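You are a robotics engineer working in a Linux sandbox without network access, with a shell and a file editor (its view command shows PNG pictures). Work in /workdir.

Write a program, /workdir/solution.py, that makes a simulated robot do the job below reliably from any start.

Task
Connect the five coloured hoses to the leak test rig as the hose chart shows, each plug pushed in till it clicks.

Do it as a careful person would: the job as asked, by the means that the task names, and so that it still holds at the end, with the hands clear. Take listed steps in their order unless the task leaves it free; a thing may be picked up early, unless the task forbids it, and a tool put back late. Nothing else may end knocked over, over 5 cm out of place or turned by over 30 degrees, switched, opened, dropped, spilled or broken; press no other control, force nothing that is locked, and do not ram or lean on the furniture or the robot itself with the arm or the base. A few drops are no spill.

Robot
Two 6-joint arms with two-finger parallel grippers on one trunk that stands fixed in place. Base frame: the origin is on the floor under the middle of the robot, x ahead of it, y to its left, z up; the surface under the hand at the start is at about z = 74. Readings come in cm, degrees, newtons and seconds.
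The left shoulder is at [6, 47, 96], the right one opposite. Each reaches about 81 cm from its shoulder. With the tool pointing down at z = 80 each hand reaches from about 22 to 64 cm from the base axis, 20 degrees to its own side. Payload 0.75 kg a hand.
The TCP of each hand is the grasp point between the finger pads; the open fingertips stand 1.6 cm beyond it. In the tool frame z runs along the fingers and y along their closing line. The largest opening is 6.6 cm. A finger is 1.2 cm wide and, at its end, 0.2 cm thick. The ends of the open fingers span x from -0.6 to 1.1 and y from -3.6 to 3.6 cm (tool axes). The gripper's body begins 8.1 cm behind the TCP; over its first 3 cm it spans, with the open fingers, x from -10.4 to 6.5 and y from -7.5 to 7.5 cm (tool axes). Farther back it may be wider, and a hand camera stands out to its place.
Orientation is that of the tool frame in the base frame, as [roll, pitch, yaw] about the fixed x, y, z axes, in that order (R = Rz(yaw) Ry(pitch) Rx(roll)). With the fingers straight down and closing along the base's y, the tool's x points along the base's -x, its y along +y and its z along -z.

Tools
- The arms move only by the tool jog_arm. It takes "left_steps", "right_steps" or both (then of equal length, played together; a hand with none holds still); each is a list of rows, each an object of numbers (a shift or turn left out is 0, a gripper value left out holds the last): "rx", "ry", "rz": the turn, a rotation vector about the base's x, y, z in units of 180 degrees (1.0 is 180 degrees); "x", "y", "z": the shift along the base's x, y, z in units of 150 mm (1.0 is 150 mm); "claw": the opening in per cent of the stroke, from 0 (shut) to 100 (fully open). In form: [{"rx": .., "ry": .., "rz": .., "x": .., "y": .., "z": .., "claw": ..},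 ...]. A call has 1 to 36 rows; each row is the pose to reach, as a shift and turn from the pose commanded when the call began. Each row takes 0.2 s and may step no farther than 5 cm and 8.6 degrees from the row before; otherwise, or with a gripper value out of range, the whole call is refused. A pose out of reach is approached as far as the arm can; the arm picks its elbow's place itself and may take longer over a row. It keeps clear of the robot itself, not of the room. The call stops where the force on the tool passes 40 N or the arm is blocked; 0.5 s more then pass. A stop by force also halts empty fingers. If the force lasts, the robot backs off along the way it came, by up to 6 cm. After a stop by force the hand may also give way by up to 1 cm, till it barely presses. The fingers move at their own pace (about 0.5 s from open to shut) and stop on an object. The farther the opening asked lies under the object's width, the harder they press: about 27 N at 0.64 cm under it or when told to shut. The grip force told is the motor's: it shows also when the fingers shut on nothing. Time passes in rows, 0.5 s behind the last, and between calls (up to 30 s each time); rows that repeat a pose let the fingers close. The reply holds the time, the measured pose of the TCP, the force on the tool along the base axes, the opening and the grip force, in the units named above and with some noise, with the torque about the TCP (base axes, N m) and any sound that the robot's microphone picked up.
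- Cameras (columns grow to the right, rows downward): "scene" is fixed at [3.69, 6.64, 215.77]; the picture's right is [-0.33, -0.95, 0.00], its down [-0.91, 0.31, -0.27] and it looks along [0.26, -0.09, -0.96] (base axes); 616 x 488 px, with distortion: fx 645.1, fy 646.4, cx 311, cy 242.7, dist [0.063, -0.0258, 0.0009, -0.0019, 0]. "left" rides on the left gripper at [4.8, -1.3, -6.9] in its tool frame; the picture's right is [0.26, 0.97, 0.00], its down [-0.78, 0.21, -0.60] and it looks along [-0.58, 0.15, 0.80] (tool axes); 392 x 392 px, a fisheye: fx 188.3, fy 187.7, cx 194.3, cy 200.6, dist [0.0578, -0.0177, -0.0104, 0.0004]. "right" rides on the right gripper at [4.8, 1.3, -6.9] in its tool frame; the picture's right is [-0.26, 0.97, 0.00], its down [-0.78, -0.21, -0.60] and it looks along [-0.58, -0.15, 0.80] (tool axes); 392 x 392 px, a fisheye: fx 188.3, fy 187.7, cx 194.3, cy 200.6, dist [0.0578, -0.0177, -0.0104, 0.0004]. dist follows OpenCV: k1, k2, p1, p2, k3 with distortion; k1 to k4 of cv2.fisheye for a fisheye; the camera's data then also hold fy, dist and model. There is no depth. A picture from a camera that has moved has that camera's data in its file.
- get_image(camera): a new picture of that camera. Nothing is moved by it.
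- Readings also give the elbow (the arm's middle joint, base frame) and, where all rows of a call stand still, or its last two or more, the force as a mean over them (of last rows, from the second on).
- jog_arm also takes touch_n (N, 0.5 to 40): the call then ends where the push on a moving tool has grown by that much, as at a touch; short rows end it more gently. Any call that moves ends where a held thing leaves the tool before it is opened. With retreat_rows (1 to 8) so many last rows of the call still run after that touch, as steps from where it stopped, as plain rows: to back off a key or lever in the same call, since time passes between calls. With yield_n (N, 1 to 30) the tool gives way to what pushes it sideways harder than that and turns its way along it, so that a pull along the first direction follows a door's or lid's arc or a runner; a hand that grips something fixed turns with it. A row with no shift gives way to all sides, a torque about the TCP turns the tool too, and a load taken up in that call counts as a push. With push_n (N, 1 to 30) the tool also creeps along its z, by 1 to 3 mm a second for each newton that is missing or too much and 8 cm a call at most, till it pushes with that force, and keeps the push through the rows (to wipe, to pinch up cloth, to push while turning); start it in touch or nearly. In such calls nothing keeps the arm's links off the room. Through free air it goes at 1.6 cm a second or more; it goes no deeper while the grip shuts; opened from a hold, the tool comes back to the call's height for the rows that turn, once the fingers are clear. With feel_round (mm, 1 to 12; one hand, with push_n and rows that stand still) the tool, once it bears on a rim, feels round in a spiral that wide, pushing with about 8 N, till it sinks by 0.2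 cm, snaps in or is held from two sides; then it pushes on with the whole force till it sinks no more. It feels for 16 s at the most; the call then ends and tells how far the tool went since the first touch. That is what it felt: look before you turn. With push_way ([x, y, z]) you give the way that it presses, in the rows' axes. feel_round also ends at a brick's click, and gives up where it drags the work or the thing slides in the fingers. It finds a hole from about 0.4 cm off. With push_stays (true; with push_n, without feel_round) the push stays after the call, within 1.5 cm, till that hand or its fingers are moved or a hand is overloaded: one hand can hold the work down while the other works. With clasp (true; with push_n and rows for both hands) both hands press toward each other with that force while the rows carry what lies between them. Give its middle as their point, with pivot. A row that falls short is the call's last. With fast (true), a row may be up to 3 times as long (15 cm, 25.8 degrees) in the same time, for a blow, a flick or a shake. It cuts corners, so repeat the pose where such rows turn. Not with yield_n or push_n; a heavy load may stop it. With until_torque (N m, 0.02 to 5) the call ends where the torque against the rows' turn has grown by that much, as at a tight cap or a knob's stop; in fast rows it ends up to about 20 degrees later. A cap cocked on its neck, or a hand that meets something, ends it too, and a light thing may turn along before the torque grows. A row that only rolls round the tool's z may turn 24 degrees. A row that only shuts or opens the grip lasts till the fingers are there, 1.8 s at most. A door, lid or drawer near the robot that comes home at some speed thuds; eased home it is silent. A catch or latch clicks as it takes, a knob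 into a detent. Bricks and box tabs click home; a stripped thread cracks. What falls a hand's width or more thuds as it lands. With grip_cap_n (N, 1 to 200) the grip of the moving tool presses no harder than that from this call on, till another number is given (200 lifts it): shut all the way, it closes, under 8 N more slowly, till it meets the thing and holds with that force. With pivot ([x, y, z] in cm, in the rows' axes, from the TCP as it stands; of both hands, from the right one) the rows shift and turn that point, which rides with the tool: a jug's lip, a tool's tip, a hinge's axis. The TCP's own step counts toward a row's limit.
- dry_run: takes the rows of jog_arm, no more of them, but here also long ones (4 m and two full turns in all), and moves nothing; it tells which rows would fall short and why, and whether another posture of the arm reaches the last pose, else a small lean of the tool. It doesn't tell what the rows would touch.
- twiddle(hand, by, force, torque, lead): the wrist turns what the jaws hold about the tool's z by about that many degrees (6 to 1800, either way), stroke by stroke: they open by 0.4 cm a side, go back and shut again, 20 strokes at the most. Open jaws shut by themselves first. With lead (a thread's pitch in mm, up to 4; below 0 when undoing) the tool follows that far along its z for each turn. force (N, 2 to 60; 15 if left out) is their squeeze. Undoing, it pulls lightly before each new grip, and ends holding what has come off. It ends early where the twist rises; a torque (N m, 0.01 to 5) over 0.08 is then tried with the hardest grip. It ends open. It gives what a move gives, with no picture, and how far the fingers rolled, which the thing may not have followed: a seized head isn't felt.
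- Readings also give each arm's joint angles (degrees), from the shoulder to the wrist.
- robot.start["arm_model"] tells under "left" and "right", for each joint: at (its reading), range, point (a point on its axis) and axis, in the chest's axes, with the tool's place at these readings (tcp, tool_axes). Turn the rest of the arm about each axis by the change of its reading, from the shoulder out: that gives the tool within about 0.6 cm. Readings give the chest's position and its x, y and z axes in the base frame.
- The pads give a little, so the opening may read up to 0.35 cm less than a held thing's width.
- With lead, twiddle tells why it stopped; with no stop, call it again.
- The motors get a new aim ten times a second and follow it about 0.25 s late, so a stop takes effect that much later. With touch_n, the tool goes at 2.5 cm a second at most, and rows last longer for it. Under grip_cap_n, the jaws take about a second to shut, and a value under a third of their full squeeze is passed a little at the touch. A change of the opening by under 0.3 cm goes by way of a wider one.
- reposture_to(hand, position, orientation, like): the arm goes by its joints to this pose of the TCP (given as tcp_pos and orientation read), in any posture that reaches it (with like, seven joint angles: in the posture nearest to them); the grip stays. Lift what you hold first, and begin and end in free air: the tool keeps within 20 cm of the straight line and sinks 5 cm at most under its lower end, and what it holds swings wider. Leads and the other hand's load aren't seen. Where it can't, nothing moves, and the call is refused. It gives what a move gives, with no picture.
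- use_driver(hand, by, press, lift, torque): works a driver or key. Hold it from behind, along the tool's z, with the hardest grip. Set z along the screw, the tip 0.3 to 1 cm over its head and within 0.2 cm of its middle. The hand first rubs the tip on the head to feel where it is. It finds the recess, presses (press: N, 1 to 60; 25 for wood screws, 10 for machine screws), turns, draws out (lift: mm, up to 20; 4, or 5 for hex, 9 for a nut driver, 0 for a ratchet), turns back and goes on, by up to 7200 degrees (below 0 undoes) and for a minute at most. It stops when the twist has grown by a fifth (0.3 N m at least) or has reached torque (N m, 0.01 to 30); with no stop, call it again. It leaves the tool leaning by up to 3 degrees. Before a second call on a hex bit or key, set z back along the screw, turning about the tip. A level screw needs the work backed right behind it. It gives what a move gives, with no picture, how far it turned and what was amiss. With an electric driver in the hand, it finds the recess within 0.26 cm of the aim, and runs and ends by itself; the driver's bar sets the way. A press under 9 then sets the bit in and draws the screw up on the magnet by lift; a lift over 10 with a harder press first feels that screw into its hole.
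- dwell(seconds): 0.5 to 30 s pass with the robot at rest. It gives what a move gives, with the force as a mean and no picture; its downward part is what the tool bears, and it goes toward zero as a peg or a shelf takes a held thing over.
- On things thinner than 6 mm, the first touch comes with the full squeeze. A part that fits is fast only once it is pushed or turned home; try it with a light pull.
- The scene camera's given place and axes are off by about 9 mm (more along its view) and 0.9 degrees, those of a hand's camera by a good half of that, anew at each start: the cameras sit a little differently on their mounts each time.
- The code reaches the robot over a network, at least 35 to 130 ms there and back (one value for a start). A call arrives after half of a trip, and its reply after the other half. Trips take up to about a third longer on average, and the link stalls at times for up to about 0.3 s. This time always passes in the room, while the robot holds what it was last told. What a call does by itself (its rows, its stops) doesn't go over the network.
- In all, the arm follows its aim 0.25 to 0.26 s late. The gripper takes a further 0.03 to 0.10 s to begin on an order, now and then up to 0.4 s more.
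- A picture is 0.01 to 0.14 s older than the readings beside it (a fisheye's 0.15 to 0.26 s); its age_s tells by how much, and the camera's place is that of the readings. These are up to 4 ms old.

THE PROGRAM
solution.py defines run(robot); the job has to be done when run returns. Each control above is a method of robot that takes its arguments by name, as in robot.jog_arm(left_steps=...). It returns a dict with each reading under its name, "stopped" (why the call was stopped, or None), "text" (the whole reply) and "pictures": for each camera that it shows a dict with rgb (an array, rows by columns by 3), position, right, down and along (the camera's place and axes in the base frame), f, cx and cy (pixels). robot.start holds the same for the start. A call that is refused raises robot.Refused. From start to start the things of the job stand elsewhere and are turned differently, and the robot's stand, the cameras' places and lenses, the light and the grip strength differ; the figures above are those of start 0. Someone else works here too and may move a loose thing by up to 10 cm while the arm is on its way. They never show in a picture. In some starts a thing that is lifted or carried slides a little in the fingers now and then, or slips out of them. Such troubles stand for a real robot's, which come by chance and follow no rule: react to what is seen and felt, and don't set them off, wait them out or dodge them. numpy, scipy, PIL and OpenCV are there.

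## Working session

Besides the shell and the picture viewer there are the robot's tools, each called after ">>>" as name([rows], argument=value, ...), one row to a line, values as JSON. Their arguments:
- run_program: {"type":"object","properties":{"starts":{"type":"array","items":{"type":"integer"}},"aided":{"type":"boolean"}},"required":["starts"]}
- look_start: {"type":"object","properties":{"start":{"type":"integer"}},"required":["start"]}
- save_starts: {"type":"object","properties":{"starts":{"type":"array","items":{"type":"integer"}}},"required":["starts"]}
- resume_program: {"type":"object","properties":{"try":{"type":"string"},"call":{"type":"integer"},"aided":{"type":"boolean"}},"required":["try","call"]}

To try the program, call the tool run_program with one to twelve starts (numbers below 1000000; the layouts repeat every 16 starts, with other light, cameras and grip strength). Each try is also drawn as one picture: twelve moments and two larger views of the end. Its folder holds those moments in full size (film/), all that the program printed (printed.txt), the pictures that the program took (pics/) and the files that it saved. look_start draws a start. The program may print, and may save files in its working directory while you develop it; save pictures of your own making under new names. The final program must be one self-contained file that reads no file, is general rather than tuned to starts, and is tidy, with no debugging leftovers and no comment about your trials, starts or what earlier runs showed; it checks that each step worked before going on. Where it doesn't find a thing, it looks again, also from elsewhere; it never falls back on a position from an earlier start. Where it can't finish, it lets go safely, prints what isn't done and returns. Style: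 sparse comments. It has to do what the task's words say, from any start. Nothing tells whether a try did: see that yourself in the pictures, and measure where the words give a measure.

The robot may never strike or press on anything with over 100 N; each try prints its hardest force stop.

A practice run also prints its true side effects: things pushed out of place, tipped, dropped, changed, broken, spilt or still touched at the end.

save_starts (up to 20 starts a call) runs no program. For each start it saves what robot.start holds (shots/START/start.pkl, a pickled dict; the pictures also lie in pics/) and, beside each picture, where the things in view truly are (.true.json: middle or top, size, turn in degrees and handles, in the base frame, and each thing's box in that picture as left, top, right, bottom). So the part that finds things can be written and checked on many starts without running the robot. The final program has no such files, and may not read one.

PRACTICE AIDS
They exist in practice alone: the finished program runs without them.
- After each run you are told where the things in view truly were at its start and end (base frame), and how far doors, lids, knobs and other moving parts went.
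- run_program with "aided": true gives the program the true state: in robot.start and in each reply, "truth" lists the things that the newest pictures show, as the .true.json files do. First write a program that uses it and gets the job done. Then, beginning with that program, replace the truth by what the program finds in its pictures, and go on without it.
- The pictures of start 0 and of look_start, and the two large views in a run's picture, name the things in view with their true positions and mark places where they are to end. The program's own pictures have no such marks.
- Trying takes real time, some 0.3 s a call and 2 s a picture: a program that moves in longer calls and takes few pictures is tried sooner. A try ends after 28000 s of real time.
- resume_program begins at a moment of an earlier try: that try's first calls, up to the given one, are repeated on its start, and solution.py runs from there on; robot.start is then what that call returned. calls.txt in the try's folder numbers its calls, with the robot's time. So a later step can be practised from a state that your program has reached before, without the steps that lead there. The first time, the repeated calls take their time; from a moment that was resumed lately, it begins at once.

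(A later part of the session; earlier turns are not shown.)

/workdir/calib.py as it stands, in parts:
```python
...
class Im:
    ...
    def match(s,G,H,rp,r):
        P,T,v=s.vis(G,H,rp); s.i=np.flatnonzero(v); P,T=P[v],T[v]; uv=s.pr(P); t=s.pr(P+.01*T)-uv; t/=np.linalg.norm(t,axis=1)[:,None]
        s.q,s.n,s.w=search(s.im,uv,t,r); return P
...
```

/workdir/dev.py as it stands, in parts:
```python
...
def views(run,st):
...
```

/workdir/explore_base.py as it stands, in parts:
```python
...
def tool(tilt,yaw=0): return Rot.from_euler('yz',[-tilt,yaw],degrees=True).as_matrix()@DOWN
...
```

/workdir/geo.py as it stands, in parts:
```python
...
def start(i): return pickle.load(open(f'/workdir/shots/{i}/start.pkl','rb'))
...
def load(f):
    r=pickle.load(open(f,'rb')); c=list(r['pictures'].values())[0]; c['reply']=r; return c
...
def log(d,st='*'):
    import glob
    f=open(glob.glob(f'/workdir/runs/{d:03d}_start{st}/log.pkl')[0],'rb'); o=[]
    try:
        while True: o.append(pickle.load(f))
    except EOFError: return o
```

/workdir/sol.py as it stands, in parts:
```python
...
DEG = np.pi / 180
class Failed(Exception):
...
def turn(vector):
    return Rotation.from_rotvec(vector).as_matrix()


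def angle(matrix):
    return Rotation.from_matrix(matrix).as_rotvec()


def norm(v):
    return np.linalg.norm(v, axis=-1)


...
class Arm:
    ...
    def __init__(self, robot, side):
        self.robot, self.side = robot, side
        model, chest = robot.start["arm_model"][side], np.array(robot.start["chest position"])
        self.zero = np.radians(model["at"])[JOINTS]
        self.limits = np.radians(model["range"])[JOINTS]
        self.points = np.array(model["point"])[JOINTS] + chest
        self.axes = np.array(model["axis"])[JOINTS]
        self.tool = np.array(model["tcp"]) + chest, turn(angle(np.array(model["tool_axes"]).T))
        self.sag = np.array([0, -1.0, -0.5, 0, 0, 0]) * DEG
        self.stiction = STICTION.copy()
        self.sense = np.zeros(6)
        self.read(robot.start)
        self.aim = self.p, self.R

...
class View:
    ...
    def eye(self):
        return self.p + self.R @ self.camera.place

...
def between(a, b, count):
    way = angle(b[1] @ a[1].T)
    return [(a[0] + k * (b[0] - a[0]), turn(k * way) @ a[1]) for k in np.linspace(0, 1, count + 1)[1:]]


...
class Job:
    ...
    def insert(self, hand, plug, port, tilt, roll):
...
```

View /workdir/runs/009_start1/film.png

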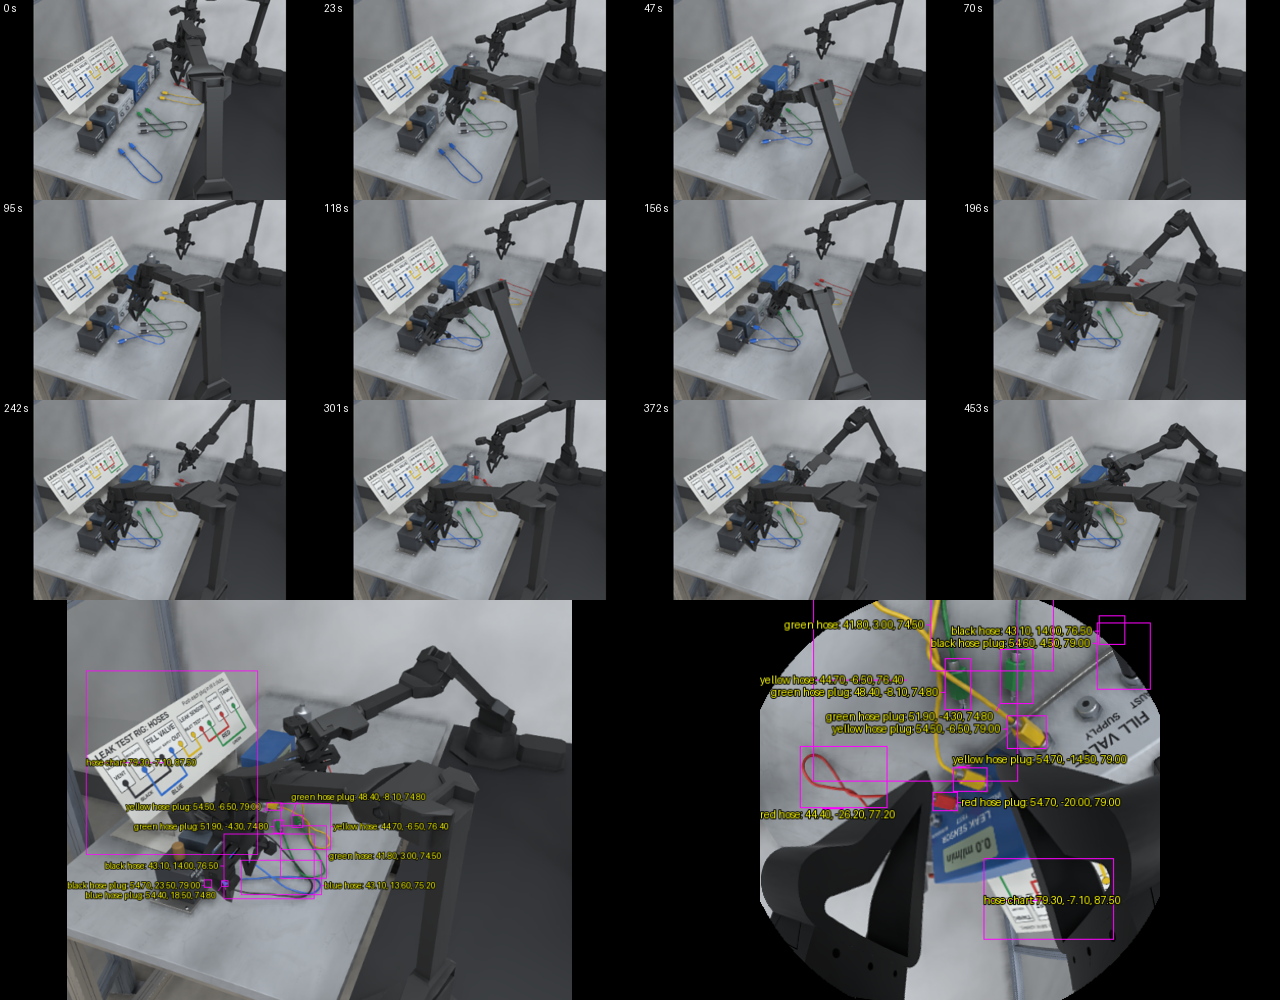

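```bash
cd /workdir && python3 -c "
import json,glob
for s in range(16):
    f=glob.glob(f'shots/{s}/pics/*scene*.true.json')[0]
    T=json.load(open(f))
    T=T if isinstance(T,list) else T.get('things',T)
    P=[t for t in T if 'plug' in t['name']]
    P.sort(key=lambda t:-t['centre'][1])
    print(s,' '.join('%s(%.0f,%.0f,%.0f)'%(t['name'][:3] if t['name'][0]=='b' else t['name'][0],t['centre'][0],t['centre'][1],(t['yaw']+270)%360-180) for t in P))
print(T[0],T[1])
"; cat runs/009_start1/printed.txt; tail -5 runs/009_start1/calls.txt | cut -c1-300
```

```text
0 blu(45,31,23) blu(47,26,23) bla(41,7,-30) g(48,4,-13) bla(38,2,-32) g(47,-2,-14) y(49,-16,-12) y(48,-21,-12) r(51,-34,2) r(51,-40,2)
1 blu(48,23,-29) blu(45,18,-29) bla(44,8,30) bla(47,3,25) g(52,-4,-32) g(49,-8,-29) y(46,-21,4) y(46,-26,4) r(43,-38,-14) r(41,-43,-14)
2 blu(37,33,30) blu(40,28,30) bla(48,19,7) bla(51,13,6) g(51,4,-38) g(48,-0,-40) y(48,-7,22) y(50,-12,22) r(44,-22,-3) r(44,-28,-3)
3 blu(48,31,28) blu(50,26,28) bla(50,17,26) bla(52,12,24) g(50,2,0) g(48,-3,-4) y(49,-14,-13) y(48,-19,-13) r(50,-29,7) r(50,-34,7)
4 blu(51,40,0) blu(51,35,0) bla(43,16,-33) bla(40,11,-33) g(48,3,-8) g(47,-2,-8) y(51,-12,7) y(52,-18,7) r(39,-22,28) r(41,-26,28)
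5 blu(40,29,-1) blu(40,23,2) bla(50,20,-24) bla(48,15,-24) g(47,8,-10) g(46,3,-10) y(40,-10,12) y(41,-15,12) r(47,-27,4) r(47,-32,4)
6 blu(42,30,21) blu(44,24,21) bla(38,11,27) g(49,10,13) bla(40,7,33) g(50,5,13) y(45,-14,-1) y(46,-20,6) r(43,-26,-28) r(40,-30,-31)
7 blu(48,23,31) blu(51,19,31) bla(45,12,0) bla(45,7,0) g(51,1,8) g(51,-5,8) y(43,-10,-10) y(41,-14,-8) r(49,-25,8) r(49,-31,8)
8 blu(44,41,11) blu(45,36,11) bla(48,19,7) bla(49,14,7) g(44,2,24) g(46,-3,26) y(45,-9,-4) y(44,-14,-9) r(51,-25,-2) r(51,-31,-2)
9 blu(44,37,-7) blu(43,31,-7) bla(41,22,10) bla(42,17,11) g(41,6,-24) g(39,1,-29) y(43,-6,-26) y(41,-11,-26) r(43,-16,-17) r(42,-21,-17)
10 blu(43,30,-37) blu(40,26,-37) bla(41,14,-18) bla(39,9,-18) g(42,-1,-4) g(42,-6,-4) y(46,-12,3) y(46,-18,3) r(45,-22,7) r(46,-28,7)
11 blu(51,19,3) blu(51,14,3) bla(52,8,-3) bla(49,4,-7) g(50,-2,-13) g(49,-7,-17) y(47,-16,9) y(48,-21,9) r(51,-34,-6) r(50,-40,-6)
12 blu(51,29,10) blu(52,23,10) bla(41,14,39) g(51,12,4) bla(44,10,40) g(51,7,4) y(47,-8,-7) y(46,-13,-7) r(47,-23,19) r(48,-28,19)
13 blu(52,26,-4) blu(52,20,-4) bla(49,12,-37) bla(46,7,-39) g(42,-8,34) g(45,-12,33) y(39,-14,5) y(40,-19,5) r(48,-28,-32) r(46,-33,-28)
14 blu(45,33,3) blu(45,27,3) bla(41,6,-8) g(52,4,-1) bla(40,1,-7) g(52,-1,-1) y(44,-6,-10) y(43,-12,-10) r(43,-29,18) r(44,-34,18)
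15 blu(49,27,-20) blu(47,22,-20) bla(47,16,-7) bla(46,11,-7) g(51,3,5) g(51,-2,5) y(45,-20,-31) y(42,-25,-31) r(51,-28,10) r(52,-33,10)
{'name': 'black hose', 'centre': [34.2, 15.1, 74.3], 'corners': [[44.7, 16.5, 74.8], [26.7, 18.3, 74.2], [25.8, 14.2, 74.2], [44.0, 11.1, 74.8]], 'top_z': 74.8, 'box': [267, 306, 334, 354]} {'name': 'black hose plug', 'centre': [47.0, 16.2, 74.8], 'size': [1.8, 1.6, 5.0], 'yaw': -97.0, 'tilt': 90, 'foot_top_z': [74.0, 75.6], 'box': [252, 310, 268, 322]}
the black plug is no longer there
the right arm was stopped
the red plug was not gripped
the right arm was stopped
the red plug slipped out
the green plug is no longer there
real 821 cpu 68
347 447.9 s jog_arm
348 449.1 s dwell
349 449.2 s get_image
350 451.4 s jog_arm
351 452.8 s jog_arm
```

```bash
cd /workdir && cat > moves.py <<'E'
# moves.py RUN st.. : true plug poses at each overview (changes only)
from dev import *
run=int(sys.argv[1])
for st in sys.argv[2:]:
    L,V=views(run,st); last=[]; print('start',st,next(iter(V.values())).org)
    for n,v in V.items():
        if v.op<6 or v.p[2]<18 or v.R[0,2]>.6: continue
        o=[]
        for c,p,h,t in v.truth:
            if not any(c==a and norm(p-b)<.8 and abs(h-d)<8 for a,b,d in last): last.append((c,p,h)); o.append('%s(%.0f,%.0f%s,h%.0f)'%(c[:3],p[0],p[1],',z%.0f'%p[2] if p[2]>1.2 else '',h))
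        if o: print(' ',n,*o)
E
python3 moves.py 9 0 1 5 9; python3 - <<'E'
from dev import *
import re,collections
C=collections.Counter()
for run,st in [(9,0),(9,1),(9,5),(9,9),(3,0),(2,0)]:
  try:
    for n,kw,r in log(run,st):
        for l in (r.get('text') or '').split('\n'):
            if not re.match(r'(left|right)_|clock|chest',l): C[re.sub(r'-?[\d.]+','#',l)[:230]]+=1
  except Exception as e: print(e)
for k,v in C.most_common(20): print(v,k)
L=log(9,0); print(L[0][2]['arm_model']['left']['range'])
E
```

```text
start 0 [57. -5. 74.]
  17 bla(-16,12,h-30) bla(-19,7,h-32) blu(-12,36,h23) blu(-10,31,h23) yel(-8,-11,h-12) yel(-10,-16,h-12) red(-6,-30,h2) red(-6,-35,h2) gre(-9,9,h-13) gre(-10,3,h-14)
  64 yel(-7,-11,h-55) yel(-2,-4,z5,h0)
  99 blu(-2,24,z5,h0) blu(-9,31,h66)
  147 bla(-8,14,h-23) bla(-3,14,z5,h-1) gre(-3,13,h5) gre(-5,6,h134)
  196 red(-5,-29,h-44) red(-2,-24,z5,h0)
  243 red(-2,-10,z5,h-1)
  278 yel(-8,-12,h-65)
  310 yel(-4,-4,z1,h4)
  338 yel(-5,-2,h27)
start 1 [ 57. -10.  74.]
  17 bla(-13,18,h30) bla(-10,13,h25) blu(-9,33,h-29) blu(-12,28,h-29) yel(-11,-11,h4) yel(-11,-16,h4) red(-14,-28,h-14) red(-16,-33,h-14) gre(-6,6,h-32) gre(-8,2,h-29)
  52 blu(-2,24,z5,h0) blu(-6,27,h49)
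  100 bla(-2,34,z5,h0) bla(-9,11,h-14) blu(-3,28,h35)
  134 bla(-2,14,z5,h-1) gre(-5,6,h-47) gre(-9,2,h-43)
  170 yel(-8,-11,h-62) yel(-2,-4,z5,h0)
  216 red(-6,-29,h-48) red(-2,-24,z5,h1)
  267 yel(-2,4,z5,h1)
  307 red(-6,-12,h34)
  342 red(-2,-10,z5,h-2)
start 5 [57.  0. 74.]
  17 bla(-7,20,h-24) bla(-9,15,h-24) blu(-17,29,h-1) blu(-16,23,h2) yel(-17,-10,h12) yel(-16,-15,h12) red(-10,-27,h4) red(-10,-32,h4) gre(-10,8,h-10) gre(-11,3,h-10)
  61 yel(-6,-4,h-21) yel(-7,-7,h-5)
  108 bla(-4,20,h-22) bla(-2,14,z5,h0)
  142 bla(-2,34,z5,h0)
start 9 [52.  5. 74.]
  17 bla(-11,17,h10) bla(-10,12,h11) blu(-8,32,h-7) blu(-9,26,h-7) yel(-9,-11,h-26) yel(-11,-16,h-26) red(-9,-21,h-17) red(-10,-26,h-17) gre(-11,1,h-24) gre(-13,-4,h-29)
  63 bla(-7,19,h3) bla(-2,14,z5,h0)
  99 red(-7,-20,h-5) red(-2,-24,z5,h0)
  132 red(-2,-10,z5,h1)
  181 blu(-2,24,z5,h1) blu(-5,26,h34)
list index out of range
list index out of range
666 stops so far: #, the hardest at # N
372 right joints allow a turn about the tool's z of: [#, #]
341 left joints allow a turn about the tool's z of: [#, #]
259 taken
213 head pan, tilt: [#, #]
18 heard: snap
11 stopped in row # (left hand): the force on the tool passed its limit at # N (the readings are from after the stop); the commanded pose is now the measured one
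7 stopped in row # (right hand): the force on the tool passed its limit at # N (the readings are from after the stop); the commanded pose is now the measured one
1 stopped in row # (right hand): the held thing left the tool; the commanded pose is now the measured one
[[-175.0, 175.0], [-104.0, 70.0], [0.0, 0.0], [2.0, 178.0], [-175.0, 175.0], [-105.0, 126.0], [-175.0, 175.0]]
```

```bash
cd /workdir && cp -r src src_v1 && cat > src/1_arm.py <<'E'
# ---------------------------------------------------------------- arm

JOINTS = [0, 1, 3, 4, 5, 6]
STROKE = 6.6
STICTION = np.array([0.3, 0.72, 0.33, 0.1, 0.1, 0.17]) * DEG
STIFFNESS = np.array([150, 350, 350, 55, 100, 20]) / DEG


class Arm:
    """One arm in the frame of its own readings; aims are advanced by what the soft joints lag."""

    def __init__(self, robot, side):
        self.robot, self.side = robot, side
        model, chest = robot.start["arm_model"][side], np.array(robot.start["chest position"])
        self.zero = np.radians(model["at"])[JOINTS]
        self.limits = np.radians(model["range"])[JOINTS]
        self.points = np.array(model["point"])[JOINTS] + chest
        self.axes = np.array(model["axis"])[JOINTS]
        self.tool = np.array(model["tcp"]) + chest, turn(angle(np.array(model["tool_axes"]).T))
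        self.wrist = (self.points[4] - self.tool[0]) @ self.tool[1]
        self.sag = np.array([0, -1.25, -0.6, 0, 0, 0]) * DEG
        self.clicks, self.astray = 0, True
        self.read(robot.start)
        self.aim = self.p, self.R

    def read(self, reply):
        self.stopped = reply.get("stopped")
        self.clicks += "snap" in str(reply.get("heard"))
        self.p = np.array(reply[self.side + "_tcp_pos"])
        self.R = Rotation.from_euler("xyz", reply[self.side + "_orientation"], degrees=True).as_matrix()
        self.force = np.array(reply[self.side + "_force"])
        self.opening = reply[self.side + "_opening"]
        told = np.radians(reply[self.side + "_joint angles"])[JOINTS]
        solved = self.inverse(self.p, self.R, told)
        self.q = told if solved is None else solved

    def forward(self, q):
        R, shift, axes, points = np.eye(3), np.zeros(3), [], []
        for axis, point, step in zip(self.axes, self.points, turn(self.axes * (q - self.zero)[:, None])):
            axes.append(R @ axis)
            points.append(R @ point + shift)
            shift = shift + R @ (point - step @ point)
            R = R @ step
        p, axes = R @ self.tool[0] + shift, np.array(axes)
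        return p, R @ self.tool[1], np.r_[np.cross(axes, p - points).T, axes.T]

    def inverse(self, p, R, q):
        weight = np.array([1, 1, 1, 20, 20, 20])
        for _ in range(30):
            at, turned, jacobian = self.forward(q)
            error, jacobian = np.r_[p - at, angle(R @ turned.T)] * weight, jacobian * weight[:, None]
            if norm(error) < 1e-3:
                return q
            step = np.linalg.solve(jacobian.T @ jacobian + 0.01 * np.eye(6), jacobian.T @ error)
            q = q + step * min(1, 0.5 / abs(step).max())
        return None

    def stretch(self, p, R):
        return norm(p + R @ self.wrist - self.points[1])

    def reposture(self, p, R):
        euler = Rotation.from_matrix(R).as_euler("xyz", degrees=True)
        self.read(self.robot.reposture_to(hand=self.side, position=list(map(float, p)), orientation=euler.tolist(),
                                          like=np.insert(self.zero / DEG, 2, 0).tolist()))
        self.astray = bool(self.stopped)
        self.aim = self.slack() if self.stopped else (np.array(p, float), R)

    def slack(self):
        """The aim at which the arm stays where it is and presses on nothing."""
        return self.forward(self.q + self.sag)[:2]

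    def lag(self):
        aimed = self.inverse(*self.aim, self.q)
        return np.zeros(6) if aimed is None else aimed - self.q - self.sag

    def advance(self, p, R, wrench):
        q = self.inverse(p, R, self.q)
        if q is None:
            raise Failed(f"the {self.side} arm does not reach")
        share = np.clip((q - self.q) / (0.12 * DEG), -1, 1)
        q = q + self.sag + share * STICTION + (1 - abs(share)) * np.clip(self.lag(), -STICTION, STICTION)
        if wrench is not None:
            q = q + self.forward(self.q)[2].T @ wrench / STIFFNESS
        return self.forward(q)[:2]

    def move(self, poses, pace=3.5, opening=None, wrench=None):
        """Goes through the poses; a wrench is given where the tool is to end in touch, exerting it."""
        before = self.inverse(*poses[-2], self.q) if len(poses) > 1 else self.q
        path = [self.aim] + [(p + 0.8 * Z, R) for p, R in poses[:-1]] + [self.advance(*poses[-1], wrench)]
        legs = [(a, b[0] - a[0], angle(b[1] @ a[1].T)) for a, b in zip(path, path[1:])]
        marks = np.cumsum([0] + [max(norm(d) / pace, norm(w) / (7.5 * DEG), 1e-3) for _, d, w in legs])
        steps = np.r_[0.5, np.ones(int(marks[-1])), 0.5] if marks[-1] > 0.4 else np.ones(1)
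        stops = []
        for at in np.interp(np.cumsum(steps) / steps.sum() * marks[-1], marks, np.arange(len(marks))):
            leg = min(int(at), len(legs) - 1)
            (p, R), d, w = legs[leg]
            stops.append((p + (at - leg) * d, turn((at - leg) * w) @ R))
        for first in range(0, len(stops), 36):
            self.play(stops[first:first + 36], opening)
            if self.stopped:
                raise Failed(f"the {self.side} arm stopped: {self.stopped}")
        if wrench is None and before is not None:
            sense = np.sign(self.q - before) * (abs(self.q - before) > 0.15 * DEG)
            miss = np.clip(self.lag() - sense * STICTION, -DEG, DEG) * abs(sense)
            self.sag = np.clip(self.sag + 0.7 * miss, -4 * DEG, 4 * DEG)

    def play(self, stops, opening=None):
        rows = []
        for p, R in stops:
            values = np.r_[(p - self.aim[0]) / 15, angle(R @ self.aim[1].T) / np.pi]
            rows.append(dict(zip(("x", "y", "z", "rx", "ry", "rz"), values.tolist())))
            if opening is not None:
                rows[-1]["claw"] = float(np.clip(100 * opening / STROKE, 0, 100))
        self.read(self.robot.jog_arm(**{self.side + "_steps": rows}))
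        self.aim = stops[-1]
        if self.stopped or norm(self.aim[0] - self.p) > 12:
            self.aim, self.astray = self.slack(), True

    def grip(self, opening):
        self.play([self.aim], opening)

    def relax(self):
        self.play(between(self.aim, self.slack(), 3))


E
python3 - <<'E'
from dev import *
import re
L=log(9,0); m=L[0][2]['arm_model']['left']; print(np.array(m['point']),m['tcp'],m['at'])
for f in glob.glob('runs/00[2-7]*/log.pkl')+glob.glob('runs/00[2-7]*/printed.txt'):
    s=open(f,'rb').read()
    for x in set(re.findall(rb'[ -~]{0,80}(?:short|reach)[ -~]{0,160}',s)): print(f,x)
print([r['stopped'] for n,k,r in log(9,1) if r.get('stopped')])
E
```

```text
[[ 6.   47.   -4.8 ]
 [ 6.   47.    0.  ]
 [ 6.   47.    0.  ]
 [14.53 36.24 27.33]
 [26.94 20.58 26.6 ]
 [33.15 12.75 26.24]
 [33.01 12.93 15.76]] [32.88, 13.09, 6.27] [51.6, 15.44, 0.0, 76.65, 0.01, 89.18, 51.42]
['stopped in row 4 (right hand): the force on the tool passed its limit at 40 N (the readings are from after the stop); the commanded pose is now the measured one', 'stopped in row 1 (right hand): the held thing left the tool; the commanded pose is now the measured one']
```

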